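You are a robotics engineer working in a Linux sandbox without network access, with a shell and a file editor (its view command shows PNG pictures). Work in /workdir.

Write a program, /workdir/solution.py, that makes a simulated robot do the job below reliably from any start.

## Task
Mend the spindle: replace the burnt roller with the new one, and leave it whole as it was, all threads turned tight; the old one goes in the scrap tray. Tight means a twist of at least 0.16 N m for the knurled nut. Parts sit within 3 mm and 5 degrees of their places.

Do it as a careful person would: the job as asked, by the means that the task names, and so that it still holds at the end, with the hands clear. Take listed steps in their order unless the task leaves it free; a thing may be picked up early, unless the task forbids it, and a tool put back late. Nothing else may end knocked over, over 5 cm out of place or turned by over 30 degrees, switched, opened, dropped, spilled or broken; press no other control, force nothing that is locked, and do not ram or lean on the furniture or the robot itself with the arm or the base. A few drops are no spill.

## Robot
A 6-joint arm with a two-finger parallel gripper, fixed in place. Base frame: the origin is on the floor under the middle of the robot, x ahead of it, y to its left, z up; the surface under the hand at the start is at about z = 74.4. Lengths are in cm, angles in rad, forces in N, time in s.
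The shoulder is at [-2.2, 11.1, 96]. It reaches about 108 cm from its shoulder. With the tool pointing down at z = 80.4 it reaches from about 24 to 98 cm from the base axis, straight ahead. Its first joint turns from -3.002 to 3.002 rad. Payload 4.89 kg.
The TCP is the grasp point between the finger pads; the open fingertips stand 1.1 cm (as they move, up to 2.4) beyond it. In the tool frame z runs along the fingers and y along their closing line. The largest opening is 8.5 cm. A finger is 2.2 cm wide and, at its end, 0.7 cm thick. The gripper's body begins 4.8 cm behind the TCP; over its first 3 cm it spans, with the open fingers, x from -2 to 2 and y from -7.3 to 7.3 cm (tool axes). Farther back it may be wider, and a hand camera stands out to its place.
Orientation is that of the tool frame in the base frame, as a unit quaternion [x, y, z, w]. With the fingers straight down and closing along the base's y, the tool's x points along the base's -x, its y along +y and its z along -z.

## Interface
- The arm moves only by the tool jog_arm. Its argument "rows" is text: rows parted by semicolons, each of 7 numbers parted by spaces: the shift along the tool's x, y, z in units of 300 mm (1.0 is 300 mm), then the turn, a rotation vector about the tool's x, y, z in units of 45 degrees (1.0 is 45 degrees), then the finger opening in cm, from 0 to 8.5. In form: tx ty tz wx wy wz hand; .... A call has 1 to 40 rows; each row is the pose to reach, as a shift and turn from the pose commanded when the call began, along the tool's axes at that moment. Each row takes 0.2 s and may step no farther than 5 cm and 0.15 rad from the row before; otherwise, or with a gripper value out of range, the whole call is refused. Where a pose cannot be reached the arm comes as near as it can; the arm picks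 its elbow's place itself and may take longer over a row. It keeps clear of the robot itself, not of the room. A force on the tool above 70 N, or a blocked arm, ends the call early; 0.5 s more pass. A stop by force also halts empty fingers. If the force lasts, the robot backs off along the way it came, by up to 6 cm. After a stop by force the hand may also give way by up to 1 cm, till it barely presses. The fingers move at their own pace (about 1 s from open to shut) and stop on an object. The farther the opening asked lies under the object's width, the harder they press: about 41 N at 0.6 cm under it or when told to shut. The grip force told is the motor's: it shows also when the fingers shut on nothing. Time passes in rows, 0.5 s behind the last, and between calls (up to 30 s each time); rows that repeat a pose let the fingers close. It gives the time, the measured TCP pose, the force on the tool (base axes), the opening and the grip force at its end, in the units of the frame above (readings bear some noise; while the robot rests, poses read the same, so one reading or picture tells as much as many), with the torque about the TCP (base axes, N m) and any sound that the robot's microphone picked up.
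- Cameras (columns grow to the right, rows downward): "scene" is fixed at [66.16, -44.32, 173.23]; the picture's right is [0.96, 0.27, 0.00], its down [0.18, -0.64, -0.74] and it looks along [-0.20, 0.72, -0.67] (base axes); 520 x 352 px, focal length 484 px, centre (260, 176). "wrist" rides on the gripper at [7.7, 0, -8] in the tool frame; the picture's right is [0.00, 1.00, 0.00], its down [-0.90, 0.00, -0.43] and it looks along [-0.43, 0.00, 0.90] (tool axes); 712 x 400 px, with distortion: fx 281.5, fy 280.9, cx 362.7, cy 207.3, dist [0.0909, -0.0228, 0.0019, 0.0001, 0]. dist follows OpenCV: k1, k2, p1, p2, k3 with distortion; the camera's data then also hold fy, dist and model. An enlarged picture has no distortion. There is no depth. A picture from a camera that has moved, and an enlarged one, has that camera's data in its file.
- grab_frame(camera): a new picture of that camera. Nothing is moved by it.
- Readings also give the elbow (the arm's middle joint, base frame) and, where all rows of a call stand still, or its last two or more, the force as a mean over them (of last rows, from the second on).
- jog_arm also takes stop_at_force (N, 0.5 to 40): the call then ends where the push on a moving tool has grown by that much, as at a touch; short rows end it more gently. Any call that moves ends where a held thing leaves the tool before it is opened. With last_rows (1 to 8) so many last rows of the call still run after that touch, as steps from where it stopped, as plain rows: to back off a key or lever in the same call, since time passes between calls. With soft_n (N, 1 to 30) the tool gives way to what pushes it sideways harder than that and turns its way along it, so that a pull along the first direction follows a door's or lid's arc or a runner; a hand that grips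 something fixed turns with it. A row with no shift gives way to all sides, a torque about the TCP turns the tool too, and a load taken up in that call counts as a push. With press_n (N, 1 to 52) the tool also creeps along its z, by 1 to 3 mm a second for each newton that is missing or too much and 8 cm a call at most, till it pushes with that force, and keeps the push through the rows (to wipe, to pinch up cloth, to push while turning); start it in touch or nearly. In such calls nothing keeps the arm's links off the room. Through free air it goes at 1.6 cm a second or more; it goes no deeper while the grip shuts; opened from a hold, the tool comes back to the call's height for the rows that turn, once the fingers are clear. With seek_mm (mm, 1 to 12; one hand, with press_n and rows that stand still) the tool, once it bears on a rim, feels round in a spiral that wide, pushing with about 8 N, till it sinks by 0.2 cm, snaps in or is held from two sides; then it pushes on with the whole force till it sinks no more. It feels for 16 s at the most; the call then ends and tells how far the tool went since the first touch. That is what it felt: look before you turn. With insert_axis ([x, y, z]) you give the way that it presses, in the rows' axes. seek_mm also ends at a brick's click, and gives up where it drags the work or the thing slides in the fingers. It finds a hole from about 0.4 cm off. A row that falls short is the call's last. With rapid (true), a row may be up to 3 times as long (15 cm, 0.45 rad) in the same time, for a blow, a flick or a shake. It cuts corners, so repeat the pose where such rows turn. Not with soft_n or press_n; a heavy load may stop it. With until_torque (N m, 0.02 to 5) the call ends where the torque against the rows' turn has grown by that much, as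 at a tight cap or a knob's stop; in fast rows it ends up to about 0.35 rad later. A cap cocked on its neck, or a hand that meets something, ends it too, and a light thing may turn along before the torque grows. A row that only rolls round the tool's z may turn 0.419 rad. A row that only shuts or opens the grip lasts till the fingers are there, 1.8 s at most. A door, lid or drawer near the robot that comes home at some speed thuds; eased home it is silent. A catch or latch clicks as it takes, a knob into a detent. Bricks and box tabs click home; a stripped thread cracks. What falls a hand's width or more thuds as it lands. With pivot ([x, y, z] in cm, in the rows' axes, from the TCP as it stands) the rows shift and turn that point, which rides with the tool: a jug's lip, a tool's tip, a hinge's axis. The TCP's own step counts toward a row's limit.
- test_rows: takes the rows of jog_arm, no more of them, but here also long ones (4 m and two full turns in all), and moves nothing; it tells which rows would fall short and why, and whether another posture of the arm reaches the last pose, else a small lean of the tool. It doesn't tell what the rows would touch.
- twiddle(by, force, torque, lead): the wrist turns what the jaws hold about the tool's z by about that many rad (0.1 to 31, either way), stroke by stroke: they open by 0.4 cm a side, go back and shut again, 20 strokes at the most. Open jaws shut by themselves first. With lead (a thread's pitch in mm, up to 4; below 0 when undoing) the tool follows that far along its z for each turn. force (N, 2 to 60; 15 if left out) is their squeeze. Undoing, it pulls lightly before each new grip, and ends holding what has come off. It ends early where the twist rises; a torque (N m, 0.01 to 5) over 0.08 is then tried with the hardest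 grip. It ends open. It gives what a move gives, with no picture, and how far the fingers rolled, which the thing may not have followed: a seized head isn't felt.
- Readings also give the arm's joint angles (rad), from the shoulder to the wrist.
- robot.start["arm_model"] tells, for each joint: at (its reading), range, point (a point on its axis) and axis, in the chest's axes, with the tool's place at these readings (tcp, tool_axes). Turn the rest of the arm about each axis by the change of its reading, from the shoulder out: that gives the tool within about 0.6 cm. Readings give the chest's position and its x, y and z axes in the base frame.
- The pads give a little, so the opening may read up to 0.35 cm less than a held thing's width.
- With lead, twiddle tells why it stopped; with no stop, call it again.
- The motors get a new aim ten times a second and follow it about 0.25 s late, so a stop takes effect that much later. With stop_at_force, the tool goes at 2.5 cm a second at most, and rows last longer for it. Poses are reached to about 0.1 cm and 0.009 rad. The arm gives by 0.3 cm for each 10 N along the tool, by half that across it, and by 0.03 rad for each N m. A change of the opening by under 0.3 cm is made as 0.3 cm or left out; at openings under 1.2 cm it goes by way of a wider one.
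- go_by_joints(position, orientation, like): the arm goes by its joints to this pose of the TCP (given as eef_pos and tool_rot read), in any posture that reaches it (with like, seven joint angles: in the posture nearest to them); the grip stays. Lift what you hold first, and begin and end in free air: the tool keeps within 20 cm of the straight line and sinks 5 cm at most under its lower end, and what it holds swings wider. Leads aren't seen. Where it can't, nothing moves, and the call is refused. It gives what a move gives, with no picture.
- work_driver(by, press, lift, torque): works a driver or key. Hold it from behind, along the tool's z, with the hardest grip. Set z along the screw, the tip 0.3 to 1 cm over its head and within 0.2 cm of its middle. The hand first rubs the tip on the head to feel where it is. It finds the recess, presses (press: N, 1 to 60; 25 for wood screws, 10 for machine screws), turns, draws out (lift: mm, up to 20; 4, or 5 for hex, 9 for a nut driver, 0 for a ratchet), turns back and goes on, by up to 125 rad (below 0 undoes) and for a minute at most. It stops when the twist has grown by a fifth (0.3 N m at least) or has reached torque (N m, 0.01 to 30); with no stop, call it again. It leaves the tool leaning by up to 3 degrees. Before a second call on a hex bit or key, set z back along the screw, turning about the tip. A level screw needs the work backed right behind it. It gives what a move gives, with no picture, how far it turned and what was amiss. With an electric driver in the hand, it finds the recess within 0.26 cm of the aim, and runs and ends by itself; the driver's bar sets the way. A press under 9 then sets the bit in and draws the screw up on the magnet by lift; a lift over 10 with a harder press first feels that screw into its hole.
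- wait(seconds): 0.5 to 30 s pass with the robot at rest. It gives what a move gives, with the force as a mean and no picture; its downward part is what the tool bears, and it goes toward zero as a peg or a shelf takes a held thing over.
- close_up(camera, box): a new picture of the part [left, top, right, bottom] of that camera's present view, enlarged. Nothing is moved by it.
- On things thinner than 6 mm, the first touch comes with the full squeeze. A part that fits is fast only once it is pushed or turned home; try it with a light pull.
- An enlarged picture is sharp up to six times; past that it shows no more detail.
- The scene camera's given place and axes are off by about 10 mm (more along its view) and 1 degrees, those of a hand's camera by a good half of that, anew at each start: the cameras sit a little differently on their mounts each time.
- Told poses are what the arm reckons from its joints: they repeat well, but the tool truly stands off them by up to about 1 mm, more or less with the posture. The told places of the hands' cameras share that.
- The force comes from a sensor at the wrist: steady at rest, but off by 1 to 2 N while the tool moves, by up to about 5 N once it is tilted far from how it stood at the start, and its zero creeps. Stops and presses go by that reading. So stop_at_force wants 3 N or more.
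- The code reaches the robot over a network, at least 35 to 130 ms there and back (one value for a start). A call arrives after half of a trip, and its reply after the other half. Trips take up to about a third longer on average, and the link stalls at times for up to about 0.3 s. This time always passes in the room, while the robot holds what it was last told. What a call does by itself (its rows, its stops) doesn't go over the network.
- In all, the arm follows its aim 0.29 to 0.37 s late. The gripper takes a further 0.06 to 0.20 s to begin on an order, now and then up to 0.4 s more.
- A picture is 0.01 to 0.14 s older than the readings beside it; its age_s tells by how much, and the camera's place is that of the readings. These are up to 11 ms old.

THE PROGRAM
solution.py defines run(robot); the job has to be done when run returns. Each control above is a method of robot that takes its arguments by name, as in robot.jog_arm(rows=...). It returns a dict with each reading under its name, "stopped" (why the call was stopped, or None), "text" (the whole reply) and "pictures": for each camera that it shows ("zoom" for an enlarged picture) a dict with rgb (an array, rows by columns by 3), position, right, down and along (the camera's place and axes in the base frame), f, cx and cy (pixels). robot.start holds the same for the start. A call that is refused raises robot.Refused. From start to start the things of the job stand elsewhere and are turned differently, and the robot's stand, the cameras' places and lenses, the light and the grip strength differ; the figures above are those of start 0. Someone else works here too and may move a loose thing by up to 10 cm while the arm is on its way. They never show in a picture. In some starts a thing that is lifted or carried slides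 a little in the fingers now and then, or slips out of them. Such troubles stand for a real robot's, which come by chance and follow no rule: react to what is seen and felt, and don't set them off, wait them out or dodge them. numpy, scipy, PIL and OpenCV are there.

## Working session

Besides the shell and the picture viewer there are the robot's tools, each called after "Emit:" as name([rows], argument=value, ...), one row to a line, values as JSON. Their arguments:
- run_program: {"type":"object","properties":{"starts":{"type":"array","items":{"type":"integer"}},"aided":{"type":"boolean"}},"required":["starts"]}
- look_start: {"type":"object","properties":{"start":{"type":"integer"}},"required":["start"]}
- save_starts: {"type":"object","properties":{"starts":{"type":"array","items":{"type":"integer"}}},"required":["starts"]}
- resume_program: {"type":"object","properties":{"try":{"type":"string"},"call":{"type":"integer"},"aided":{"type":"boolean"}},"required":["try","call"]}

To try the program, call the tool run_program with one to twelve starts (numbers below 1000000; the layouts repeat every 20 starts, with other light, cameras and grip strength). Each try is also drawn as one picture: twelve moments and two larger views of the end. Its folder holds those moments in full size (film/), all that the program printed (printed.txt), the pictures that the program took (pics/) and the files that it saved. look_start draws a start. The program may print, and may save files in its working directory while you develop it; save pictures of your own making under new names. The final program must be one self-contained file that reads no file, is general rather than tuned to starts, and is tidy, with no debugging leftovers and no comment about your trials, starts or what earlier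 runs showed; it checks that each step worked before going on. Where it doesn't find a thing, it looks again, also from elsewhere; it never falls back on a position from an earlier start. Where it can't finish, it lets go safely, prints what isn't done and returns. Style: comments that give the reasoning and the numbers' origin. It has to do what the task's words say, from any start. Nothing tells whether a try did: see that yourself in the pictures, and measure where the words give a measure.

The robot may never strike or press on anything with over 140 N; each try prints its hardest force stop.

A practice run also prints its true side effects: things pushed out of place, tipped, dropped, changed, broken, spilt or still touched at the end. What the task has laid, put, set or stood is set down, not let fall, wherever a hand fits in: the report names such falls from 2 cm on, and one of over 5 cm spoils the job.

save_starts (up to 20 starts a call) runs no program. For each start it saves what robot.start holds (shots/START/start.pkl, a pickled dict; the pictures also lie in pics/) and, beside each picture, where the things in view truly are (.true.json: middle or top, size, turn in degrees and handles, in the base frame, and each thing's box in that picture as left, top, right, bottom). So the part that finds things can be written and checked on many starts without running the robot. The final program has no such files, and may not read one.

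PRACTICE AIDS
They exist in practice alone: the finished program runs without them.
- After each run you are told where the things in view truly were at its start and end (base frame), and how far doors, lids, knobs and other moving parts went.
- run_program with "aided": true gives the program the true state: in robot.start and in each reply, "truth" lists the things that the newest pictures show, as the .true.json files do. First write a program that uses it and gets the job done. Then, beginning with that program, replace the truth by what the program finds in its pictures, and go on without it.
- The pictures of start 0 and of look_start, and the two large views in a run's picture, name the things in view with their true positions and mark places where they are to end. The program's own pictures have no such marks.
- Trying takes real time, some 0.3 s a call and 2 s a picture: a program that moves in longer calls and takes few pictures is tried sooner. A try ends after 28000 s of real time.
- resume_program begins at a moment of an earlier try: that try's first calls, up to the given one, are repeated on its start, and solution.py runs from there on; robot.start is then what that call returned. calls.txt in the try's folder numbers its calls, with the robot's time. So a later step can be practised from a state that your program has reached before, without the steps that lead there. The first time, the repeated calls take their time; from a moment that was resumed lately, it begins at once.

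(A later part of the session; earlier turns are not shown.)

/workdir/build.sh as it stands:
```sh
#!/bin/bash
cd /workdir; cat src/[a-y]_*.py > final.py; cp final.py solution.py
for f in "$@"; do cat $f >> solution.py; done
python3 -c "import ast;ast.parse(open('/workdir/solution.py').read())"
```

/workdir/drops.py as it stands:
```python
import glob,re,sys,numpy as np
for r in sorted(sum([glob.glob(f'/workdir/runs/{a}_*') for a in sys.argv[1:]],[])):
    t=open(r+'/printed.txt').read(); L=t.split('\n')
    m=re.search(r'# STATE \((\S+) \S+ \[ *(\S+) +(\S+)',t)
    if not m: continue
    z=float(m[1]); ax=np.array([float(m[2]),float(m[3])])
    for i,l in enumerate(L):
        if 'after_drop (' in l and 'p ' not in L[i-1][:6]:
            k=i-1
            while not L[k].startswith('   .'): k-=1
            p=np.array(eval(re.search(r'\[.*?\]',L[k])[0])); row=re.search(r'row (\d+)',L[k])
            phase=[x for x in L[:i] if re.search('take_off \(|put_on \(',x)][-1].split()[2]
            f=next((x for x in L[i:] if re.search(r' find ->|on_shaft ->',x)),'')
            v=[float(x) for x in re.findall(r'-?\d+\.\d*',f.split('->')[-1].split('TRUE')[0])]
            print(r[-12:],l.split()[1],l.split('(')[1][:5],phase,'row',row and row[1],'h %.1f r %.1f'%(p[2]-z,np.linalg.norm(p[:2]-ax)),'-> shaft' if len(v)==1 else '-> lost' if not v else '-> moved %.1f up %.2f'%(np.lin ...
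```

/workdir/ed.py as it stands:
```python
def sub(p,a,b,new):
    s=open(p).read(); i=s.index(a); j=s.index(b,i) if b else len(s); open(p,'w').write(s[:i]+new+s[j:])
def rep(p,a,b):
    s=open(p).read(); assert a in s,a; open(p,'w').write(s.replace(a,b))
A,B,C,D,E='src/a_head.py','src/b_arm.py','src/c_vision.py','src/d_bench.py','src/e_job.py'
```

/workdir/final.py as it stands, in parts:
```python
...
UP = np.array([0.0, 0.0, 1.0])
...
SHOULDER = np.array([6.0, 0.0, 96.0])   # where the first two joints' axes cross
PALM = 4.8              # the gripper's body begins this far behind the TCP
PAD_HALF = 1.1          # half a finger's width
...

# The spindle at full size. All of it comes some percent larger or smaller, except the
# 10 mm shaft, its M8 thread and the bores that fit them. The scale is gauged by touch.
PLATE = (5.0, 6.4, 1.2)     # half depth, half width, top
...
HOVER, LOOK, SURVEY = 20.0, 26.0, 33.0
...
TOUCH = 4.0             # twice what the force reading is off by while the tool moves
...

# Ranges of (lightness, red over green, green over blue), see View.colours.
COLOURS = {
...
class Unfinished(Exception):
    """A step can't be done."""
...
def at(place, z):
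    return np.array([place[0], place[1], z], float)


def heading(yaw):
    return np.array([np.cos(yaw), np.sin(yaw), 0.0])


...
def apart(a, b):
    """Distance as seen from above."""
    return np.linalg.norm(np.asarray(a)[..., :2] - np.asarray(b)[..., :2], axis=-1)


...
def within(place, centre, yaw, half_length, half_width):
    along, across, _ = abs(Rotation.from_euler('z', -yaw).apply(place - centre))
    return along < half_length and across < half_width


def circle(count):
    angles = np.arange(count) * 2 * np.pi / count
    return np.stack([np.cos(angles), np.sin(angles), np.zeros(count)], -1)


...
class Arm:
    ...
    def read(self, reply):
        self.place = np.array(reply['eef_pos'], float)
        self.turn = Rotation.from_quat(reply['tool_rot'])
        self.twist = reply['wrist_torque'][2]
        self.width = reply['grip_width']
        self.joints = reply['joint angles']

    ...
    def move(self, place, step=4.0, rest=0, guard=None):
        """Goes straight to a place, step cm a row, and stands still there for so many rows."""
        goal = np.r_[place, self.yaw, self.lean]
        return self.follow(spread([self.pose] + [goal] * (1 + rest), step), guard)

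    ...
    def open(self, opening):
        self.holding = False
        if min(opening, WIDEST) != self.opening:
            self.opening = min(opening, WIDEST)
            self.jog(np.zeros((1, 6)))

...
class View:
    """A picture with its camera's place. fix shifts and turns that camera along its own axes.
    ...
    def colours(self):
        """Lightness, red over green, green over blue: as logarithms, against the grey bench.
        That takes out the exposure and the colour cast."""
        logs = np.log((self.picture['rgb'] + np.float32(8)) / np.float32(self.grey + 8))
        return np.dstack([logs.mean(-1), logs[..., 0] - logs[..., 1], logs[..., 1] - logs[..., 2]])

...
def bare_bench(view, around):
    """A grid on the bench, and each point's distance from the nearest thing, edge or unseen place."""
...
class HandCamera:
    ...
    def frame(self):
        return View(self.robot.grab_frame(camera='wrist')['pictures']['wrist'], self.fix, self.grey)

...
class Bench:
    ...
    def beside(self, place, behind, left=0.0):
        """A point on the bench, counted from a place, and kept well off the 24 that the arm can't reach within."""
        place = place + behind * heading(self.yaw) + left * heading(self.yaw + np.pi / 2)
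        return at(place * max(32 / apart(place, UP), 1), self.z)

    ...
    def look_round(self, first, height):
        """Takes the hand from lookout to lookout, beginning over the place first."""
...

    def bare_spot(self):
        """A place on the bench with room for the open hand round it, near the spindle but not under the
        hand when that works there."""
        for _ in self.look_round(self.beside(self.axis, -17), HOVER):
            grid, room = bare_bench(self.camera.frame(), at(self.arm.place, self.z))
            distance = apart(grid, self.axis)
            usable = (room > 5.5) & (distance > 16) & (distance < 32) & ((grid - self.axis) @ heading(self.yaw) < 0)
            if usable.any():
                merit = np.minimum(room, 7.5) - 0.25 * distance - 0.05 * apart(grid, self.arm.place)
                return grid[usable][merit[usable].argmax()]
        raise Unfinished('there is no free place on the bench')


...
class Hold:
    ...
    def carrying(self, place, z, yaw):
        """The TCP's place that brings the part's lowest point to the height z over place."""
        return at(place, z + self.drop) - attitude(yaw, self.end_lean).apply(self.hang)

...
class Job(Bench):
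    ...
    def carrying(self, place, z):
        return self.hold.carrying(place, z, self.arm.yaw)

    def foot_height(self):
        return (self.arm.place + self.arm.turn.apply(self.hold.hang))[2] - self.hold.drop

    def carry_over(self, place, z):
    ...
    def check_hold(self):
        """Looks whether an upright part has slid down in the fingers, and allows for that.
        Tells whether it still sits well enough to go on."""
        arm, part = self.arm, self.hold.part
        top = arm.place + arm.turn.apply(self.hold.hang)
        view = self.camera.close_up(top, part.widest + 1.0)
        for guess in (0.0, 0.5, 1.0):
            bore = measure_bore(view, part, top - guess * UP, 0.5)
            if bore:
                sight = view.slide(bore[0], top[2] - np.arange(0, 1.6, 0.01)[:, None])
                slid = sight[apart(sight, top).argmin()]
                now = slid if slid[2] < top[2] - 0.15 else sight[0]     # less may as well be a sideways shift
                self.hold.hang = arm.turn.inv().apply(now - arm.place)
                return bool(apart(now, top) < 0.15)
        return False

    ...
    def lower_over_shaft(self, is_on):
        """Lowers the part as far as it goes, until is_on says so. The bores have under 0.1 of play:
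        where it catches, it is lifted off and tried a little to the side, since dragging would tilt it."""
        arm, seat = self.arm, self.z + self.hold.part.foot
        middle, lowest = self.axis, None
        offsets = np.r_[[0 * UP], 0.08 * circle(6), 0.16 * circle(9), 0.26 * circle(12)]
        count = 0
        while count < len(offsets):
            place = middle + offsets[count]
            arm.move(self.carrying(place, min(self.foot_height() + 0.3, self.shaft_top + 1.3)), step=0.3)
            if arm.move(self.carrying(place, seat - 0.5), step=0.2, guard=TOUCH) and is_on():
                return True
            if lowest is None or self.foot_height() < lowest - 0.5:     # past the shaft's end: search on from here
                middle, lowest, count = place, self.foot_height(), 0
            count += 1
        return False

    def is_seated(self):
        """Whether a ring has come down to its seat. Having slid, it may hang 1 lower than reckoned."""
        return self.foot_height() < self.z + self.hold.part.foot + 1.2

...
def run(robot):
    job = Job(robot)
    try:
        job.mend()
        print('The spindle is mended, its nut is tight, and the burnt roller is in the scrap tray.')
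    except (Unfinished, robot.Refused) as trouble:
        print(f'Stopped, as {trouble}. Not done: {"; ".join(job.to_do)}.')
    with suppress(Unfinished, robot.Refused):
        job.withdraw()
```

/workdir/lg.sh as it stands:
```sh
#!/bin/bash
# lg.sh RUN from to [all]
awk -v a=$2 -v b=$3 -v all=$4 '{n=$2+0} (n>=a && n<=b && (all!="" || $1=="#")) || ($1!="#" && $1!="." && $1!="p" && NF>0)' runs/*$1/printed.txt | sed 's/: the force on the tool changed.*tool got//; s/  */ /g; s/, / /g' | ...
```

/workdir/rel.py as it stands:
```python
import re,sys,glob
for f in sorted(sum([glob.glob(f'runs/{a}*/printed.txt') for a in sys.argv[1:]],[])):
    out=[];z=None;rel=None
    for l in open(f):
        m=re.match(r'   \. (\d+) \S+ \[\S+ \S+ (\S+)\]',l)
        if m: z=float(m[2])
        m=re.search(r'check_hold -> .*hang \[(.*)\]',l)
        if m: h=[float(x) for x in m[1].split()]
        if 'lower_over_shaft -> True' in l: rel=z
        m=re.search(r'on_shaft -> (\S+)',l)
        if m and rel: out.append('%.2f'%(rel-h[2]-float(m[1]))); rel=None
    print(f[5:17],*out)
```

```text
truly, at the end (base frame, cm): new roller middle [47.7, 49.3, 80.4], turned -23.0 degrees; guide flange middle [47.7, 49.3, 82.5], turned -33.0 degrees; brass spacer middle [47.7, 49.3, 84.0], turned -33.0 degrees; toothed pulley middle [47.7, 49.3, 85.5], turned -38.0 degrees; knurled nut middle [47.7, 49.3, 87.2], turned -9.0 degrees; burnt roller middle [52.8, 31.9, 76.1], turned -48.0 degrees; scrap tray top [52.8, 31.8, 74.8], turned -53.0 degrees; scrap tray middle [52.8, 31.8, 75.9], turned -53.0 degrees
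                                                                                                                                                                                                                                                                                                                                                                                                                                                                                                                                                                                                                                                                                                                                                                                                                                                                                                                                                                                                                                                                                                                                                                                                                                                                                                                                                                                                                                                                                                                                                                                                                                                                                                                                                                                                                                                                                                                                                                                                                                                                                                                                                                                                                                                                                                                                                                                                                                                       
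SUMMARY calls 534 t 847.6 todo 0 twist (0.38 0.27) scatter 0.016 after_drop:new@237 no-grip:tooth@348 after_drop:tooth@374 pecks3:knurl@435

start 181: the program ran to its end; ended at 829 s after 481 calls; force stops 0; side effects: none; picture: runs/029_start181/film.png
truly, at the start (base frame, cm): new roller middle [34.5, 65.2, 76.2], turned -133.0 degrees; guide flange middle [33.4, 56.1, 83.0], turned -31.0 degrees; toothed pulley middle [33.4, 56.1, 86.1], turned -31.0 degrees; knurled nut middle [33.4, 56.1, 87.7], turned -31.0 degrees; burnt roller middle [33.4, 56.1, 80.9], turned -31.0 degrees; scrap tray top [39.8, 37.7, 75.2], turned -9.0 degrees; scrap tray middle [39.8, 37.7, 76.5], turned -9.0 degrees
truly, at the end (base frame, cm): new roller middle [33.4, 56.1, 80.9], turned -92.0 degrees; guide flange middle [33.4, 56.2, 83.0], turned -38.0 degrees; brass spacer middle [33.4, 56.2, 84.5], turned -31.0 degrees; toothed pulley middle [33.4, 56.1, 86.1], turned -31.0 degrees; knurled nut middle [33.4, 56.1, 87.7], turned 51.0 degrees; burnt roller middle [39.8, 37.8, 76.5], turned -32.0 degrees; scrap tray top [39.8, 37.7, 75.2], turned -9.0 degrees; scrap tray middle [39.8, 37.7, 76.5], turned -9.0 degrees; leaflet middle [48.9, 74.4, 88.1], turned -33.0 degrees
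                                                                                                                                                                                                                                                                                                                                                                                                                                                                                                                                                                                                                                                                                                                                                                                                                                                                                                                                                                                                                                                                                                                                                                                                                                                                                                                                                                                                                                                                                                                                                                                                                                                                                                                                                                                                                                                                                                                                                                                                                                                                                                                                                                                                                                                                                                                                                                                                                                                                                               
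SUMMARY calls 481 t 829.3 todo 0 twist (0.26 0.22) scatter 0.020 no-grip:knurl@377 pecks3:knurl@405

start 182: the program ran to its end; ended at 800 s after 471 calls; force stops 0; side effects: none; picture: runs/029_start182/film.png
truly, at the start (base frame, cm): new roller middle [52.0, 67.4, 76.0], turned 112.0 degrees; guide flange middle [53.2, 57.9, 83.0], turned -32.0 degrees; brass spacer middle [53.2, 57.9, 84.5], turned -32.0 degrees; toothed pulley middle [53.2, 57.9, 86.1], turned -32.0 degrees; knurled nut middle [53.2, 57.9, 87.7], turned -32.0 degrees; burnt roller middle [53.2, 57.9, 80.8], turned -32.0 degrees; scrap tray top [70.9, 49.2, 75.0], turned -57.0 degrees
truly, at the end (base frame, cm): new roller middle [53.2, 57.9, 80.8], turned 107.0 degrees; guide flange middle [53.2, 58.0, 83.0], turned -31.0 degrees; brass spacer middle [53.2, 57.9, 84.5], turned -31.0 degrees; toothed pulley middle [53.2, 57.9, 86.1], turned -39.0 degrees; knurled nut middle [53.2, 57.9, 87.7], turned 75.0 degrees; burnt roller middle [71.0, 49.2, 76.4], turned -89.0 degrees; scrap tray top [70.9, 49.2, 75.0], turned -57.0 degrees; scrap tray middle [70.9, 49.2, 76.2], turned -57.0 degrees; leaflet middle [64.6, 83.5, 87.9], turned -41.0 degrees
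                                                                                                                                                                                                                                                                                                                                                                                                                                                                                                                                                                                                                                                                                                                                                                                                                                                                                                                                                                                                                                                                                                                                                                                                                                                                                                                                                                                                                                                                                                                                                                                                                                                                                                                                                                                                                                                                                                                                                                                                                                                                                                                                                                                                                                                                                                                                                                                                                                                                                                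                 
SUMMARY calls 471 t 799.8 todo 0 twist (0.27 0.25) scatter 0.011 pecks3:knurl@398

start 183: the program ran to its end; ended at 800 s after 438 calls; force stops 0; side effects: none; picture: runs/029_start183/film.png
truly, at the start (base frame, cm): new roller middle [38.9, 39.6, 75.8], turned 160.0 degrees; guide flange middle [60.7, 41.9, 82.7], turned -41.0 degrees; brass spacer middle [60.7, 41.9, 84.3], turned -41.0 degrees; toothed pulley middle [60.7, 41.9, 85.8], turned -41.0 degrees; knurled nut middle [60.7, 41.9, 87.5], turned 84.0 degrees; burnt roller middle [60.7, 41.9, 80.6], turned -41.0 degrees; scrap tray top [82.0, 27.4, 74.7], turned -67.0 degrees; scrap tray middle [82.0, 27.4, 75.9], turned -67.0 degrees
truly, at the end (base frame, cm): new roller middle [60.7, 41.9, 80.6], turned 156.0 degrees; guide flange middle [60.7, 41.9, 82.7], turned -46.0 degrees; brass spacer middle [60.8, 42.0, 84.3], turned -41.0 degrees; toothed pulley middle [60.7, 41.9, 85.8], turned -46.0 degrees; knurled nut middle [60.7, 41.9, 87.5], turned 175.0 degrees; burnt roller middle [81.9, 27.4, 76.1], turned -42.0 degrees; scrap tray top [82.1, 27.4, 74.7], turned -67.0 degrees; scrap tray middle [82.1, 27.4, 75.9], turned -67.0 degrees
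                                                                                                                                                                                                                                                                                                                                                                                                                                                                                                                                                                                                                                                                                                                                                                                                                                                                                                                                                                                                                                                                                                                                                                                                                                                                                                                                                                                                                                                                                                                                                                                                                                                                                                                                                                                                                                                                                                                                                                                                                                                                                                                                                                                                                                                                                                                                                                                                                                                                                                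                 
SUMMARY calls 438 t 800.0 todo 0 twist (0.27 0.21) scatter 0.015 pecks3:knurl@365

start 184: the program ran to its end; ended at 725 s after 426 calls; force stops 0; side effects: none; picture: runs/029_start184/film.png
truly, at the start (base frame, cm): new roller middle [58.0, 37.9, 76.0], turned -73.0 degrees; guide flange middle [59.7, 48.1, 83.2], turned -44.0 degrees; brass spacer middle [59.7, 48.1, 84.8], turned -44.0 degrees; toothed pulley middle [59.7, 48.1, 86.4], turned -44.0 degrees; knurled nut middle [59.7, 48.1, 88.3], turned -138.0 degrees; burnt roller middle [59.7, 48.1, 81.0], turned -44.0 degrees; scrap tray top [66.3, 25.7, 75.0], turned -35.0 degrees
truly, at the end (base frame, cm): new roller middle [59.7, 48.0, 81.0], turned 67.0 degrees; guide flange middle [59.7, 48.1, 83.2], turned -36.0 degrees; brass spacer middle [59.7, 48.0, 84.8], turned -49.0 degrees; toothed pulley middle [59.7, 48.1, 86.4], turned -44.0 degrees; knurled nut middle [59.7, 48.1, 88.2], turned 16.0 degrees; burnt roller middle [66.3, 25.7, 76.4], turned -47.0 degrees; scrap tray top [66.3, 25.7, 75.0], turned -35.0 degrees; scrap tray middle [66.3, 25.7, 76.3], turned -35.0 degrees; leaflet middle [81.9, 58.3, 87.9], turned -56.0 degrees
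                                                                                                                                                                                                                                                                                                                                                                                                                                                                                                                                                                                                                                                                                                                                                                                                                                                                                                                                                                                                                                                                                                                                                                                                                                                                                                                                                                                                                                                                                                                                                                                                                                                                                                                                                                                                                                                                                                                                                                                                                                                                                                                                                                                                                                                                                                                                                                                                                                                                                                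                 
SUMMARY calls 426 t 725.0 todo 0 twist (0.26 0.00) scatter 0.024 pecks3:knurl@365

start 185: the program ran to its end; ended at 759 s after 444 calls; force stops 0; side effects: none; picture: runs/029_start185/film.png
truly, at the start (base frame, cm): new roller middle [53.4, 44.5, 76.3], turned -124.0 degrees; guide flange middle [59.6, 31.9, 83.5], turned -49.0 degrees; brass spacer middle [59.6, 31.9, 85.1], turned -49.0 degrees; toothed pulley middle [59.6, 31.9, 86.7], turned -49.0 degrees; knurled nut middle [59.6, 31.9, 88.5], turned -158.0 degrees; burnt roller middle [59.6, 31.9, 81.3], turned -49.0 degrees; scrap tray top [73.6, 14.0, 75.2], turned -65.0 degrees
truly, at the end (base frame, cm): new roller middle [59.6, 31.9, 81.3], turned -121.0 degrees; guide flange middle [59.6, 32.0, 83.5], turned -48.0 degrees; brass spacer middle [59.6, 32.0, 85.1], turned -49.0 degrees; toothed pulley middle [59.6, 31.9, 86.7], turned -49.0 degrees; knurled nut middle [59.6, 31.9, 88.4], turned 88.0 degrees; burnt roller middle [73.6, 13.9, 76.6], turned -66.0 degrees; scrap tray top [73.6, 14.0, 75.2], turned -65.0 degrees; scrap tray middle [73.6, 14.0, 76.4], turned -65.0 degrees; leaflet middle [76.0, 47.7, 88.1], turned -48.0 degrees
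                                                                                                                                                                                                                                                                                                                                                                                                                                                                                                                                                                                                                                                                                                                                                                                                                                                                                                                                                                                                                                                                                                                                                                                                                                                                                                                                                                                                                                                                                                                                                                                                                                                                                                                                                                                                                                                                                                                                                                                                                                                                                                                                                                                                                                                                                                                                                                                                                                                                                                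                 
SUMMARY calls 444 t 758.9 todo 0 twist (0.27 0.24) scatter 0.027 pecks3:knurl@372

start 186: the program ran to its end; ended at 871 s after 499 calls; force stops 0; side effects: none; picture: runs/029_start186/film.png
truly, at the start (base frame, cm): new roller middle [41.7, 52.7, 75.9], turned -45.0 degrees; guide flange middle [56.8, 53.8, 83.0], turned -35.0 degrees; brass spacer middle [56.8, 53.8, 84.6], turned -35.0 degrees; toothed pulley middle [56.8, 53.8, 86.2], turned -35.0 degrees; knurled nut middle [56.8, 53.8, 87.9], turned -35.0 degrees; burnt roller middle [56.8, 53.8, 80.9], turned -35.0 degrees; scrap tray top [71.0, 35.6, 74.9], turned -2.0 degrees
truly, at the end (base frame, cm): new roller middle [56.8, 53.8, 80.9], turned -47.0 degrees; guide flange middle [56.9, 53.7, 83.0], turned -35.0 degrees; brass spacer middle [56.9, 53.8, 84.6], turned -35.0 degrees; toothed pulley middle [56.9, 53.8, 86.2], turned -42.0 degrees; knurled nut middle [56.8, 53.8, 88.0], turned 177.0 degrees; burnt roller middle [70.9, 35.6, 76.2], turned -7.0 degrees; scrap tray top [71.0, 35.6, 74.9], turned -2.0 degrees; scrap tray middle [71.0, 35.6, 75.9], turned -2.0 degrees
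                                                                                                                                                                                                                                                                                                                                                                                                                                                                                                                                                                                                                                                                                                                                                                                                                                                                                                                                                                                                                                                                                                                                                                                                                                                                                                                                                                                                                                                                                                                                                                                                                                                                                                                                                                                                                                                                                                                                                                                                                                                                                                                                                                                                                                                                                                                                                                                                                                                                             
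SUMMARY calls 499 t 871.1 todo 0 twist (0.27 0.24) scatter 0.015 pecks12:guide@287 no-grip:knurl@382 pecks3:knurl@410

start 187: the program ran to its end; ended at 790 s after 459 calls; force stops 0; side effects: none; picture: runs/029_start187/film.png
truly, at the start (base frame, cm): new roller middle [43.2, 44.2, 74.5], turned -116.0 degrees; guide flange middle [47.3, 54.9, 81.3], turned -41.0 degrees; brass spacer middle [47.3, 54.9, 82.8], turned -41.0 degrees; toothed pulley middle [47.3, 54.9, 84.3], turned -41.0 degrees; knurled nut middle [47.3, 54.9, 85.9], turned -41.0 degrees; burnt roller middle [47.3, 54.9, 79.2], turned -41.0 degrees; scrap tray top [57.1, 37.6, 73.6], turned -24.0 degrees; scrap tray middle [57.1, 37.6, 74.8], turned -24.0 degrees
truly, at the end (base frame, cm): new roller middle [47.3, 54.9, 79.2], turned -83.0 degrees; guide flange middle [47.4, 54.9, 81.3], turned -34.0 degrees; brass spacer middle [47.4, 54.9, 82.8], turned -41.0 degrees; toothed pulley middle [47.3, 54.9, 84.3], turned -41.0 degrees; knurled nut middle [47.3, 54.9, 86.0], turned -112.0 degrees; burnt roller middle [57.1, 37.5, 74.9], turned -28.0 degrees; scrap tray top [57.1, 37.6, 73.6], turned -24.0 degrees; scrap tray middle [57.1, 37.6, 74.8], turned -24.0 degrees; leaflet middle [72.1, 69.1, 86.5], turned -25.0 degrees
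                                                                                                                                                                                                                                                                                                                                                                                                                                                                                                                                                                                                                                                                                                                                                                                                                                                                                                                                                                                                                                                                                                                                                                                                                                                                                                                                                                                                                                                                                                                                                                                                                                                                                                                                                                                                                                                                                                                                                                                                                                                                                                                                                                                                                                                                                                                                                                                                                                                                                                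                 
SUMMARY calls 459 t 789.5 todo 0 twist (0.25 0.22) scatter 0.015 pecks3:knurl@377

start 188: the program ran to its end; ended at 830 s after 499 calls; force stops 0; side effects: none; picture: runs/029_start188/film.png
truly, at the start (base frame, cm): new roller middle [60.6, 16.6, 74.8], turned 67.0 degrees; guide flange middle [65.8, 22.7, 81.5], turned -58.0 degrees; toothed pulley middle [65.8, 22.7, 84.5], turned -58.0 degrees; knurled nut middle [65.8, 22.7, 86.2], turned 139.0 degrees; burnt roller middle [65.8, 22.7, 79.5], turned -58.0 degrees; scrap tray top [76.4, 3.8, 73.9], turned -36.0 degrees
truly, at the end (base frame, cm): new roller middle [65.7, 22.7, 79.5], turned 63.0 degrees; guide flange middle [65.8, 22.7, 81.5], turned -57.0 degrees; brass spacer middle [65.8, 22.7, 83.0], turned -58.0 degrees; toothed pulley middle [65.8, 22.7, 84.5], turned -58.0 degrees; knurled nut middle [65.8, 22.7, 86.2], turned -128.0 degrees; burnt roller middle [76.2, 3.8, 75.2], turned -30.0 degrees; scrap tray top [76.4, 3.8, 73.9], turned -36.0 degrees; scrap tray middle [76.4, 3.8, 75.1], turned -36.0 degrees
                                                                                                                                                                                                                                                                                                                                                                                                                                                                                                                                                                                                                                                                                                                                                                                                                                                                                                                                                                                                                                                                                                                                                                                                                                                                                    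                                                                                                                                                                                                                                                                                                                                                                                                                                                                                                                                                                                                                                                                                                                                                                                                                                                                                                                                                                                                                                                                                                                                                                                                        
SUMMARY calls 499 t 829.8 todo 0 twist (0.26 0.24) scatter 0.018 after_drop:knurl@383 pecks3:knurl@417
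```

```bash
cd /workdir && ./lg.sh 029_start186 272 313 all | grep -v "take_stock\|approach $\|choose $" | cut -c1-105 | sed 's/ T \[.*\] w/ w/'; grep STATE runs/029_start186/printed.txt; for r in 029_start181:377 029_start186:382 029_start180:348 022_start152:348 024_start156:273; do n=${r#*:}; ./lg.sh ${r%:*} $n $((n+22)) | grep "sight ->" | head -2 | cut -c1-60 | tr '\n' ' '; echo; done
```

```text
 . 272 496.4 [31.32 50.92 94.5] q6 -0.045 F [0.1 0.1 -0.9] w 8.51 0.0
 p 273 wrist
# 273 find -> ([31.32 50.92 76.13] [0. 0. 1.])
# 274 choose -> (95 4.22)
 . 275 498.8 [31.32 50.92 94.5] q6 -0.019 F [0.2 0.3 -0.9] w 8.51 0.1
 . 276 500.4 [31.32 50.92 94.5] q6 -0.019 F [0.2 0.5 -0.8] w 4.29 0.0
# 276 approach -> Hold(0.89 0.00 0.00 2.77 0.00)
 . 277 502.6 [31.29 50.89 82.52] q6 -0.019 F [-0.2 0.2 -0.4] w 4.29 0.0
# 277 sight (guide flange [31.32 50.92 76.13] 1.50)
 p 278 zoom
# 278 sight -> [31.29 50.91 76.13]
# 278 grip (Hold(0.89 0.00 0.00 2.77 0.00) [31.29 50.91 76.13])
 . 279 504.9 [31.31 50.91 79.15] q6 -0.019 F [-0.1 0.5 -0.6] w 4.29 0.0
 . 280 506.5 [31.33 50.91 77.56] q6 -0.019 F [-0.4 0.2 -0.4] w 4.29 0.1
 . 281 508.9 [31.34 50.91 77.56] q6 -0.019 F [-0.2 0.3 -0.3] w 2.75 38.2
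# 281 grip -> True hang [0.03 0. 1.43]
# 281 sight (guide flange [31.29 50.91 76.13] 0.80)
 p 282 zoom
# 282 sight -> [31.31 50.88 76.13]
# 282 fit ()
# 283 choose -> (21 4.12)
 . 284 510.4 [31.33 50.89 82.34] q6 -0.019 F [-0.2 0.6 -1.5] w 2.75 38.0
 . 285 513.8 [56.84 53.69 93.15] q6 -0.26 F [-0.2 0.7 -1.2] w 2.75 38.3
 . 286 514.9 [56.89 53.79 93.15] q6 -0.26 F [-0.2 0.7 -1.4] w 2.75 38.1
# 286 check_hold ()
 p 287 zoom
# 287 check_hold -> True hang [ 0.07 -0.01 1.43]
# 287 lower_over_shaft (<bound method Job.is_seated of <<run_path>.Job object at 0x7efc659b9fd0>>)
 . 288 516.2 [56.89 53.8 92.66] q6 -0.26 F [-0.3 0.8 -1.0] w 2.75 37.8
 . 289 520.3 [56.87 53.76 89.81] q6 -0.26 F [0.1 0.3 -1.2] w 2.75 37.7 stopped in row 
 . 290 521.5 [56.93 53.73 90.08] q6 -0.26 F [0.0 0.4 -1.3] w 2.75 37.9
 . 291 524.0 [56.88 53.71 88.66] q6 -0.26 F [-0.8 0.4 -1.5] w 2.75 38.2 stopped in r
 . 292 525.2 [56.9 53.71 88.83] q6 -0.262 F [-4.0 -0.2 -2.7] w 2.75 38.2
 . 293 527.1 [56.9 53.74 88.11] q6 -0.26 F [-2.4 -2.0 -1.8] w 2.75 38.0 stopped in row
 . 294 528.3 [56.9 53.74 88.29] q6 -0.26 F [-6.4 -3.1 -3.5] w 2.75 38.2
 . 295 529.5 [56.91 53.73 88.17] q6 -0.262 F [-4.3 -0.5 -2.7] w 2.75 38.0 stopped in r
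 . 296 530.7 [56.9 53.72 88.43] q6 -0.26 F [-6.1 -2.6 -3.2] w 2.75 38.1
 . 297 531.9 [56.88 53.75 88.31] q6 -0.26 F [-3.1 -1.4 -2.2] w 2.75 38.2 stopped in ro
 . 298 533.1 [56.88 53.75 88.66] q6 -0.26 F [-2.8 -1.9 -2.9] w 2.75 38.0
 . 299 534.6 [56.88 53.75 88.22] q6 -0.26 F [-2.4 -2.2 -2.2] w 2.75 37.8 stopped in ro
 . 300 535.8 [56.88 53.76 88.51] q6 -0.26 F [-2.5 -2.3 -2.1] w 2.75 37.5
 . 301 537.7 [56.88 53.75 87.82] q6 -0.26 F [-0.2 0.5 -1.1] w 2.75 37.6 stopped in ro
 . 302 538.9 [56.87 53.73 88.11] q6 -0.262 F [-2.0 1.3 -2.0] w 2.75 37.5
 . 303 540.9 [56.89 53.73 87.34] q6 -0.26 F [-1.3 0.7 -1.2] w 2.75 37.7 stopped in r
 . 304 542.1 [56.89 53.71 87.52] q6 -0.262 F [-3.8 0.7 -2.4] w 2.75 37.2
 . 305 543.8 [56.9 53.7 87.07] q6 -0.262 F [-2.9 1.8 -1.8] w 2.75 37.9 stopped in row 
 . 306 545.0 [56.91 53.7 87.25] q6 -0.262 F [-3.8 0.7 -2.6] w 2.75 37.8
 . 307 546.2 [56.88 53.72 87.19] q6 -0.26 F [-2.3 -1.1 -2.3] w 2.75 37.1 stopped in row
 . 308 547.4 [56.87 53.74 87.39] q6 -0.26 F [-2.1 -1.1 -2.1] w 2.75 38.0
 . 309 549.0 [56.9 53.72 87.04] q6 -0.26 F [-1.0 0.3 -1.3] w 2.75 37.8 stopped in row
 . 310 550.2 [56.88 53.73 87.33] q6 -0.26 F [-0.5 0.6 -1.5] w 2.75 37.8
 . 311 553.4 [56.87 53.68 85.28] q6 -0.26 F [0.0 0.5 -0.1] w 2.75 38.3 stopped in row 
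# 311 lower_over_shaft -> True
 . 312 554.8 [56.87 53.68 85.27] q6 -0.26 F [0.2 0.6 -0.3] w 4.22 0.0
# 312 fit -> True
# 312 on_shaft (guide flange)
# 312 feel ([56.84 53.7 74.54] 90.78 83.44)
 . 313 556.4 [56.79 53.7 93.18] q6 -0.26 F [-0.1 0.1 -0.8] w 4.22 0.1
The spindle is mended its nut is tight and the burnt roller is in the scrap tray.
SUMMARY calls 499 t 871.1 todo 0 twist (0.27 0.24) scatter 0.015 pecks12:guide@287 no-grip:knurl@382 peck
# STATE (74.54 0.99 [56.84 53.7  74.54] 0.92 ([69.57 66.83 74.54] 1.18) ([70.95 35.51 77.54] 1.53 6.15 7.72) 88.34)
# 377 sight -> [24.61 41.75 76.58] # 396 sight -> [22.1 35.64 76.58] 
# 382 sight -> [46.11 39.96 76.32] # 401 sight -> [43.21 48.35 76.39] 
# 348 sight -> [27.92 41.69 75.97] # 367 sight -> [19.9 43.12 76.05] 
# 348 sight -> [56.43 16.78 76.63] # 367 sight -> [61.04 23.1 76.75] 
# 273 sight -> [54.74 10.51 76.28] # 292 sight -> [64.05 13.25 76.34] 
```

```bash
cd /workdir && cat > e11.py <<'EOF'
from ed import *
sub(E,'''        middle, lowest = self.axis, None
''','''    def is_seated(self):''','''        offsets = np.r_[[0 * UP], 0.08 * circle(6), 0.16 * circle(9), 0.26 * circle(12)]
        middle, lowest, push, count = self.axis, self.shaft_top, TOUCH, 0
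        while count < len(offsets):
            place = middle + offsets[count]
            arm.move(self.carrying(place, min(self.foot_height() + 0.3, self.shaft_top + 1.3)), step=0.3)
            if arm.move(self.carrying(place, seat - 0.5), step=0.2, guard=push) and is_on():
                return True
            count += 1
            if self.foot_height() < lowest - 0.5:
                # The shaft guides it now: go on from where it really is, and allow for rubbing.
                middle, lowest, push, count = self.held_top(), self.foot_height(), 2 * TOUCH, 0
        return False

''')
rep(E,'''    def foot_height(self):
        return (self.arm.place + self.arm.turn.apply(self.hold.hang))[2] - self.hold.drop
''','''    def held_top(self):
        return self.arm.place + self.arm.turn.apply(self.hold.hang)

    def foot_height(self):
        return self.held_top()[2] - self.hold.drop
''')
rep(E,'''        arm, part = self.arm, self.hold.part
        top = arm.place + arm.turn.apply(self.hold.hang)
''','''        arm, part, top = self.arm, self.hold.part, self.held_top()
''')
EOF
python3 e11.py && ./build.sh dev.py
```

```text
(no output)
```

Emit:
run_program(starts=[186,206,189,190,191,192])

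```text
start 186: the program ran to its end; ended at 804 s after 445 calls; force stops 0; side effects: none; picture: runs/030_start186/film.png
truly, at the start (base frame, cm): new roller middle [41.7, 52.7, 75.9], turned -45.0 degrees; guide flange middle [56.8, 53.8, 83.0], turned -35.0 degrees; brass spacer middle [56.8, 53.8, 84.6], turned -35.0 degrees; toothed pulley middle [56.8, 53.8, 86.2], turned -35.0 degrees; knurled nut middle [56.8, 53.8, 87.9], turned -35.0 degrees; burnt roller middle [56.8, 53.8, 80.9], turned -35.0 degrees; scrap tray top [71.0, 35.6, 74.9], turned -2.0 degrees
truly, at the end (base frame, cm): new roller middle [56.8, 53.8, 80.9], turned -47.0 degrees; guide flange middle [56.8, 53.8, 83.0], turned -34.0 degrees; brass spacer middle [56.9, 53.8, 84.6], turned -34.0 degrees; toothed pulley middle [56.8, 53.7, 86.2], turned -43.0 degrees; knurled nut middle [56.8, 53.8, 88.0], turned 164.0 degrees; burnt roller middle [70.9, 35.6, 76.2], turned -7.0 degrees; scrap tray top [71.0, 35.6, 74.9], turned -2.0 degrees; scrap tray middle [71.0, 35.6, 75.9], turned -2.0 degrees
                                                                                                                                                                                                                                                                                                                                                                                                                                                                                                                                                                                                                                                                                                                                                                                                                                                                                                                                                                                                                                                                                                                                                                                                                                                                                                                  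                                                                                                                                                                                                                                                                                                                                                                                                                                                                                                                                                                                                                                                                                                                                                                                                                                                                                                                                                                                                                                                                                                                                                                                               
SUMMARY calls 445 t 803.5 todo 0 twist (0.27 0.26) scatter 0.016 pecks3:knurl@370

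start 206: the program ran to its end; ended at 955 s after 565 calls; force stops 0; side effects: none; picture: runs/030_start206/film.png
truly, at the start (base frame, cm): new roller middle [41.8, 52.6, 75.9], turned -45.0 degrees; guide flange middle [56.9, 53.8, 83.0], turned -35.0 degrees; brass spacer middle [56.9, 53.8, 84.6], turned -35.0 degrees; toothed pulley middle [56.9, 53.8, 86.2], turned -35.0 degrees; knurled nut middle [56.9, 53.8, 87.9], turned -35.0 degrees; burnt roller middle [56.9, 53.8, 80.9], turned -35.0 degrees; scrap tray top [71.0, 35.6, 74.9], turned -2.0 degrees
truly, at the end (base frame, cm): new roller middle [56.8, 53.8, 80.9], turned -50.0 degrees; guide flange middle [56.9, 53.8, 83.0], turned -46.0 degrees; brass spacer middle [56.9, 53.8, 84.6], turned -35.0 degrees; toothed pulley middle [56.9, 53.7, 86.2], turned -42.0 degrees; knurled nut middle [56.9, 53.8, 88.0], turned 151.0 degrees; burnt roller middle [71.0, 35.5, 76.2], turned -7.0 degrees; scrap tray top [71.0, 35.6, 74.9], turned -2.0 degrees; scrap tray middle [71.0, 35.6, 75.9], turned -2.0 degrees
                                                                                                                                                                                                                                                                                                                                                                                                                                                                                                                                                                                                                                                                                                                                                                                                                                                                                                                                                                                                                                                                                                                                                                                                                                                                                                                          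                                                                                                                                                                                                                                                                                                                                                                                                                                                                                                                                                                                                                                                                                                                                                                                                                                                                                                                                                                                                                                                                                                            
SUMMARY calls 565 t 955.2 todo 0 twist (0.25 0.22) scatter 0.018 pecks2:new@257 after_drop:guide@287 no-grip:guide@339 after_drop:knurl@448 pecks3:knurl@482

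start 189: the program ran to its end; ended at 747 s after 423 calls; force stops 0; side effects: none; picture: runs/030_start189/film.png
truly, at the start (base frame, cm): new roller middle [39.7, 40.9, 76.1], turned 93.0 degrees; guide flange middle [55.3, 37.2, 82.8], turned -48.0 degrees; brass spacer middle [55.3, 37.2, 84.3], turned -48.0 degrees; toothed pulley middle [55.3, 37.2, 85.8], turned -48.0 degrees; knurled nut middle [55.3, 37.2, 87.4], turned -48.0 degrees; burnt roller middle [55.3, 37.2, 80.8], turned -48.0 degrees; scrap tray top [62.0, 18.5, 75.2], turned -47.0 degrees; scrap tray middle [62.0, 18.5, 76.4], turned -47.0 degrees
truly, at the end (base frame, cm): new roller middle [55.2, 37.2, 80.8], turned 96.0 degrees; guide flange middle [55.3, 37.2, 82.8], turned -48.0 degrees; brass spacer middle [55.3, 37.2, 84.3], turned -50.0 degrees; toothed pulley middle [55.3, 37.2, 85.8], turned -48.0 degrees; knurled nut middle [55.3, 37.2, 87.4], turned 8.0 degrees; burnt roller middle [62.0, 18.6, 76.5], turned -50.0 degrees; scrap tray top [62.0, 18.5, 75.2], turned -47.0 degrees; scrap tray middle [62.0, 18.5, 76.4], turned -47.0 degrees; leaflet middle [82.9, 47.6, 88.1], turned -57.0 degrees
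                                                                                                                                                                                                                                                                                                                                                                                                                                                                                                                                                                                                                                                                                                                                                                                                                                                                                                                                                                                                                                                                                                                                                                                                                                                                                                                                                                                                                                                                                                                                                                                                                                                                                                                                                                                                                                                                                                                                                                                                                                                                                                                                                                                                                                                                                                                                                                                                                                                                                                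                 
SUMMARY calls 423 t 747.2 todo 0 twist (0.26 0.24) scatter 0.026 pecks3:knurl@358

start 190: the program ran to its end; ended at 759 s after 433 calls; force stops 0; side effects: none; picture: runs/030_start190/film.png
truly, at the start (base frame, cm): new roller middle [50.1, 61.7, 75.0], turned 74.0 degrees; guide flange middle [62.7, 40.2, 81.8], turned -55.0 degrees; brass spacer middle [62.7, 40.2, 83.3], turned -55.0 degrees; toothed pulley middle [62.7, 40.2, 84.8], turned -55.0 degrees; knurled nut middle [62.7, 40.2, 86.4], turned -55.0 degrees; burnt roller middle [62.7, 40.2, 79.7], turned -55.0 degrees; scrap tray top [60.0, 21.1, 74.1], turned -56.0 degrees
truly, at the end (base frame, cm): new roller middle [62.6, 40.2, 79.7], turned 71.0 degrees; guide flange middle [62.7, 40.2, 81.8], turned -55.0 degrees; brass spacer middle [62.7, 40.2, 83.3], turned -55.0 degrees; toothed pulley middle [62.7, 40.2, 84.8], turned -55.0 degrees; knurled nut middle [62.7, 40.2, 86.4], turned 119.0 degrees; burnt roller middle [60.1, 21.2, 75.4], turned -54.0 degrees; scrap tray top [60.0, 21.1, 74.1], turned -56.0 degrees; scrap tray middle [60.0, 21.1, 75.3], turned -56.0 degrees; leaflet middle [85.2, 42.3, 87.0], turned -62.0 degrees
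                                                                                                                                                                                                                                                                                                                                                                                                                                                                                                                                                                                                                                                                                                                                                                                                                                                                                                                                                                                                                                                                                                                                                                                                                                                                                                                                                                                                                                                                                                                                                                                                                                                                                                                                                                                                                                                                                                                                                                                                                                                                                                                                                                                                                                                                                                                                                                                                                                                                                                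                 
SUMMARY calls 433 t 758.9 todo 0 twist (0.24 0.22) scatter 0.014 pecks3:knurl@368

start 191: the program ran to its end; ended at 783 s after 492 calls; force stops 0; side effects: none; picture: runs/030_start191/film.png
truly, at the start (base frame, cm): new roller middle [43.3, 51.3, 76.0], turned -92.0 degrees; guide flange middle [55.8, 52.8, 82.6], turned -35.0 degrees; brass spacer middle [55.8, 52.8, 84.1], turned -35.0 degrees; toothed pulley middle [55.8, 52.8, 85.6], turned -35.0 degrees; knurled nut middle [55.8, 52.8, 87.2], turned -35.0 degrees; burnt roller middle [55.8, 52.8, 80.6], turned -35.0 degrees; scrap tray top [78.9, 40.1, 75.0], turned -23.0 degrees
truly, at the end (base frame, cm): new roller middle [55.8, 52.8, 80.6], turned -91.0 degrees; guide flange middle [55.8, 52.8, 82.6], turned -34.0 degrees; brass spacer middle [55.8, 52.8, 84.1], turned -35.0 degrees; toothed pulley middle [55.8, 52.8, 85.6], turned -42.0 degrees; knurled nut middle [55.8, 52.8, 87.2], turned 25.0 degrees; burnt roller middle [79.0, 40.2, 76.3], turned -7.0 degrees; scrap tray top [79.0, 40.1, 75.0], turned -23.0 degrees; scrap tray middle [79.0, 40.1, 76.2], turned -23.0 degrees
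                                                                                                                                                                                                                                                                                                                                                                                                                                                                                                                                                                                                                                                                                                                                                                                                                                                                                                                                                                                                                                                                                                                                                                                                                                                                                                                                                                                                                                                                                                                                                                                                                                                                                                                                                                                                                                                                                                                                                                                                                                                                                                                                                                                                                                                                                                                                                                                                                                                                         
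SUMMARY calls 492 t 783.0 todo 0 twist (0.26 0.23) scatter 0.020 after_drop:knurl@109 no-sight:knurl@133 pecks3:knurl@405

start 192: the program ran to its end; ended at 737 s after 433 calls; force stops 0; side effects: none; picture: runs/030_start192/film.png
truly, at the start (base frame, cm): new roller middle [61.3, 46.8, 76.4], turned -163.0 degrees; guide flange middle [63.3, 34.8, 83.4], turned -52.0 degrees; toothed pulley middle [63.3, 34.8, 86.6], turned -52.0 degrees; knurled nut middle [63.3, 34.8, 88.4], turned 158.0 degrees; burnt roller middle [63.3, 34.8, 81.3], turned -52.0 degrees; scrap tray top [73.4, 12.4, 75.3], turned -58.0 degrees
truly, at the end (base frame, cm): new roller middle [63.3, 34.8, 81.3], turned 167.0 degrees; guide flange middle [63.4, 34.8, 83.4], turned -52.0 degrees; brass spacer middle [63.4, 34.8, 85.0], turned -53.0 degrees; toothed pulley middle [63.4, 34.8, 86.6], turned -53.0 degrees; knurled nut middle [63.3, 34.8, 88.3], turned -49.0 degrees; burnt roller middle [73.4, 12.4, 76.7], turned -57.0 degrees; scrap tray top [73.4, 12.4, 75.3], turned -58.0 degrees; scrap tray middle [73.4, 12.4, 76.5], turned -58.0 degrees
                                                                                                                                                                                                                                                                                                                                                                                                                                                                                                                                                                                                                                                                                                                                                                                                                                                                                                                                                                                                                                                                                                                                                                                                                                                        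                                                                                                                                                                                                                                                                                                                                                                                                                                                                                                                                                                                                                                                                                                                                                                                                                                                                                                                                                                                                                                                                                                                                                                                                                                                         
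SUMMARY calls 433 t 736.8 todo 0 twist (0.27 0.23) scatter 0.029 pecks3:knurl@352
```

```bash
cd /workdir && python3 - <<'EOF'
import glob,re,numpy as np,collections
c=collections.Counter(); far=[]; rooms=[]
for r in sorted(glob.glob('runs/02[12479]_*')+glob.glob('runs/030_*')):
    t=open(r+'/printed.txt').read()
    m=re.search(r'# STATE \((\S+) \S+ \[ *(\S+) +(\S+)',t); ax=np.array([float(m[2]),float(m[3])])
    st=[int(x) for x in re.findall(r'(\d+) bare_spot \(',t)]; en=re.findall(r'(\d+) bare_spot -> \[ *(\S+) +(\S+)',t)
    for a,(b,x,y) in zip(st,en):
        c[int(b)-a]+=1; p=np.array([float(x),float(y)]); far.append((np.linalg.norm(p-ax),np.linalg.norm(p),r[-3:]))
    if '027' not in r: rooms+=[(float(x),r[-3:]) for x in re.findall(r'choose -> \(\d+ (\S+)\)',t)]
print(c,sorted(far)[-4:],min(f[1] for f in far)); print(sorted(rooms)[:12])
EOF
python3 rel.py 030; python3 drops.py 029 030 2>/dev/null
```

```text
Counter({3: 281, 2: 112, 4: 13, 5: 2, 6: 1}) [(np.float64(29.412004351964864), np.float64(54.343423705173386), '176'), (np.float64(29.53142394128668), np.float64(54.571616248742345), '176'), (np.float64(29.66264485847477), np.float64(55.06643623842022), '167'), (np.float64(31.931132144037736), np.float64(49.75455959005164), '153')] 41.699041955421464
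[(-0.05, '206'), (0.61, '162'), (0.62, '161'), (0.83, '144'), (0.83, '184'), (0.84, '164'), (0.96, '148'), (0.97, '150'), (1.0, '148'), (1.01, '151'), (1.01, '181'), (1.02, '140')]
030_start186 -0.12 0.02 -0.02 0.00 0.93
030_start189 -0.14 0.02 0.00 0.02 0.70
030_start190 -0.11 0.06 0.04 0.02 0.76
030_start191 -0.09 0.03 0.01 0.04 0.66
030_start192 -0.12 0.03 0.03 0.04 0.67
030_start206 -0.11 0.00 -0.02 0.00 0.98
029_start180 237 new r put_on row 3 h 9.0 r 11.0 -> moved 1.3 up 1.00
029_start180 374 tooth put_on row 9 h 11.1 r 9.8 -> moved 5.5 up 1.00
029_start188 383 knurl put_on row 2 h 7.7 r 17.6 -> moved 0.0 up 1.00
030_start191 109 knurl take_off row 9 h 4.3 r 16.8 -> moved 0.1 up 1.00
030_start206 287 guide put_on row 11 h 18.7 r 3.2 -> moved 5.8 up 0.92
030_start206 448 knurl put_on row 5 h 14.0 r 7.5 -> moved 5.4 up 1.00
```

```bash
cd /workdir && cat > e12.py <<'EOF'
from ed import *
sub(D,'    def bare_spot(self):',"        raise Unfinished('there is no free place",'''    def bare_spot(self):
        """A place on the bench with room for the open jaws round it (5.5), near the spindle but not under
        the hand when that works there (16). The longer the search, the tighter and farther it may be."""
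        for count, _ in enumerate(self.look_round(self.beside(self.axis, -17), HOVER)):
            grid, room = bare_bench(self.camera.frame(), at(self.arm.place, self.z))
            distance = apart(grid, self.axis)
            in_front = ((grid - self.axis) @ heading(self.yaw) < 0) & (apart(grid, UP) > NEAREST)
            usable = in_front & (room > 5.5 - 0.1 * count) & (distance > 16) & (distance < 32 + 2 * count)
            if usable.any():
                merit = np.minimum(room, 7.5) - 0.25 * distance - 0.05 * apart(grid, self.arm.place)
                return grid[usable][merit[usable].argmax()]
''')
rep(D,'''"""A point on the bench, counted from a place, and kept well off the 24 that the arm can't reach within."""''',
      '''"""A point on the bench, counted from a place, but not too near the robot."""''')
rep(D,'max(32 / apart(place, UP), 1)','max(NEAREST / apart(place, UP), 1)')
rep(A,"PALM = 4.8 ","NEAREST = 32.0          # the arm doesn't reach within 24 of the base's axis; 8 more lets the hand lean\nPALM = 4.8 ")
rep(A,'''# The spindle at full size. All of it comes some percent larger or smaller, except the
# 10 mm shaft, its M8 thread and the bores that fit them. The scale is gauged by touch.''',
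'''# The spindle's full size, as measured on its parts. All of it comes some percent larger or smaller,
# except the 10 mm shaft, its M8 thread and the bores that fit them. The scale is gauged by touch.''')
rep(A,"# Ranges of (lightness, red over green, green over blue), see View.colours.",
      "# Generous ranges of (lightness, red over green, green over blue) for each material, see View.colours.\n# They only tell look-alikes apart: a part is found by its outline.")
rep(E,"    except (Unfinished, robot.Refused) as trouble:",
      "    except (Unfinished, robot.Refused, ValueError, cv2.error) as trouble:   # the last two: a fit that broke down")
rep(E,'''print(f'Stopped, as {trouble}. Not done:''','''print(f'Stopped: {trouble}. Not done:''')
EOF
python3 e12.py && ./build.sh && python3 unused.py; awk 'length>120{print FILENAME": "FNR": "length}' solution.py; grep -n -i "print\|open(['\"f]\|pickle\|truth\|trial\|earlier\|practice\|debug\|todo" solution.py; grep -n -i "#.*\b\(starts\|runs\|tried\|seen\)\b" solution.py; wc -l solution.py; cmp final.py solution.py
```

```text
def run
1455:        print('The spindle is mended, its nut is tight, and the burnt roller is in the scrap tray.')
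1457:        print(f'Stopped: {trouble}. Not done: {"; ".join(job.to_do)}.')
477:        # Seen from above, a hub's far rim is lost against the disc, which has the same shade.
770:        self.loose = {}                 # for each part that lies about, where its top face was last seen
1459 solution.py
```

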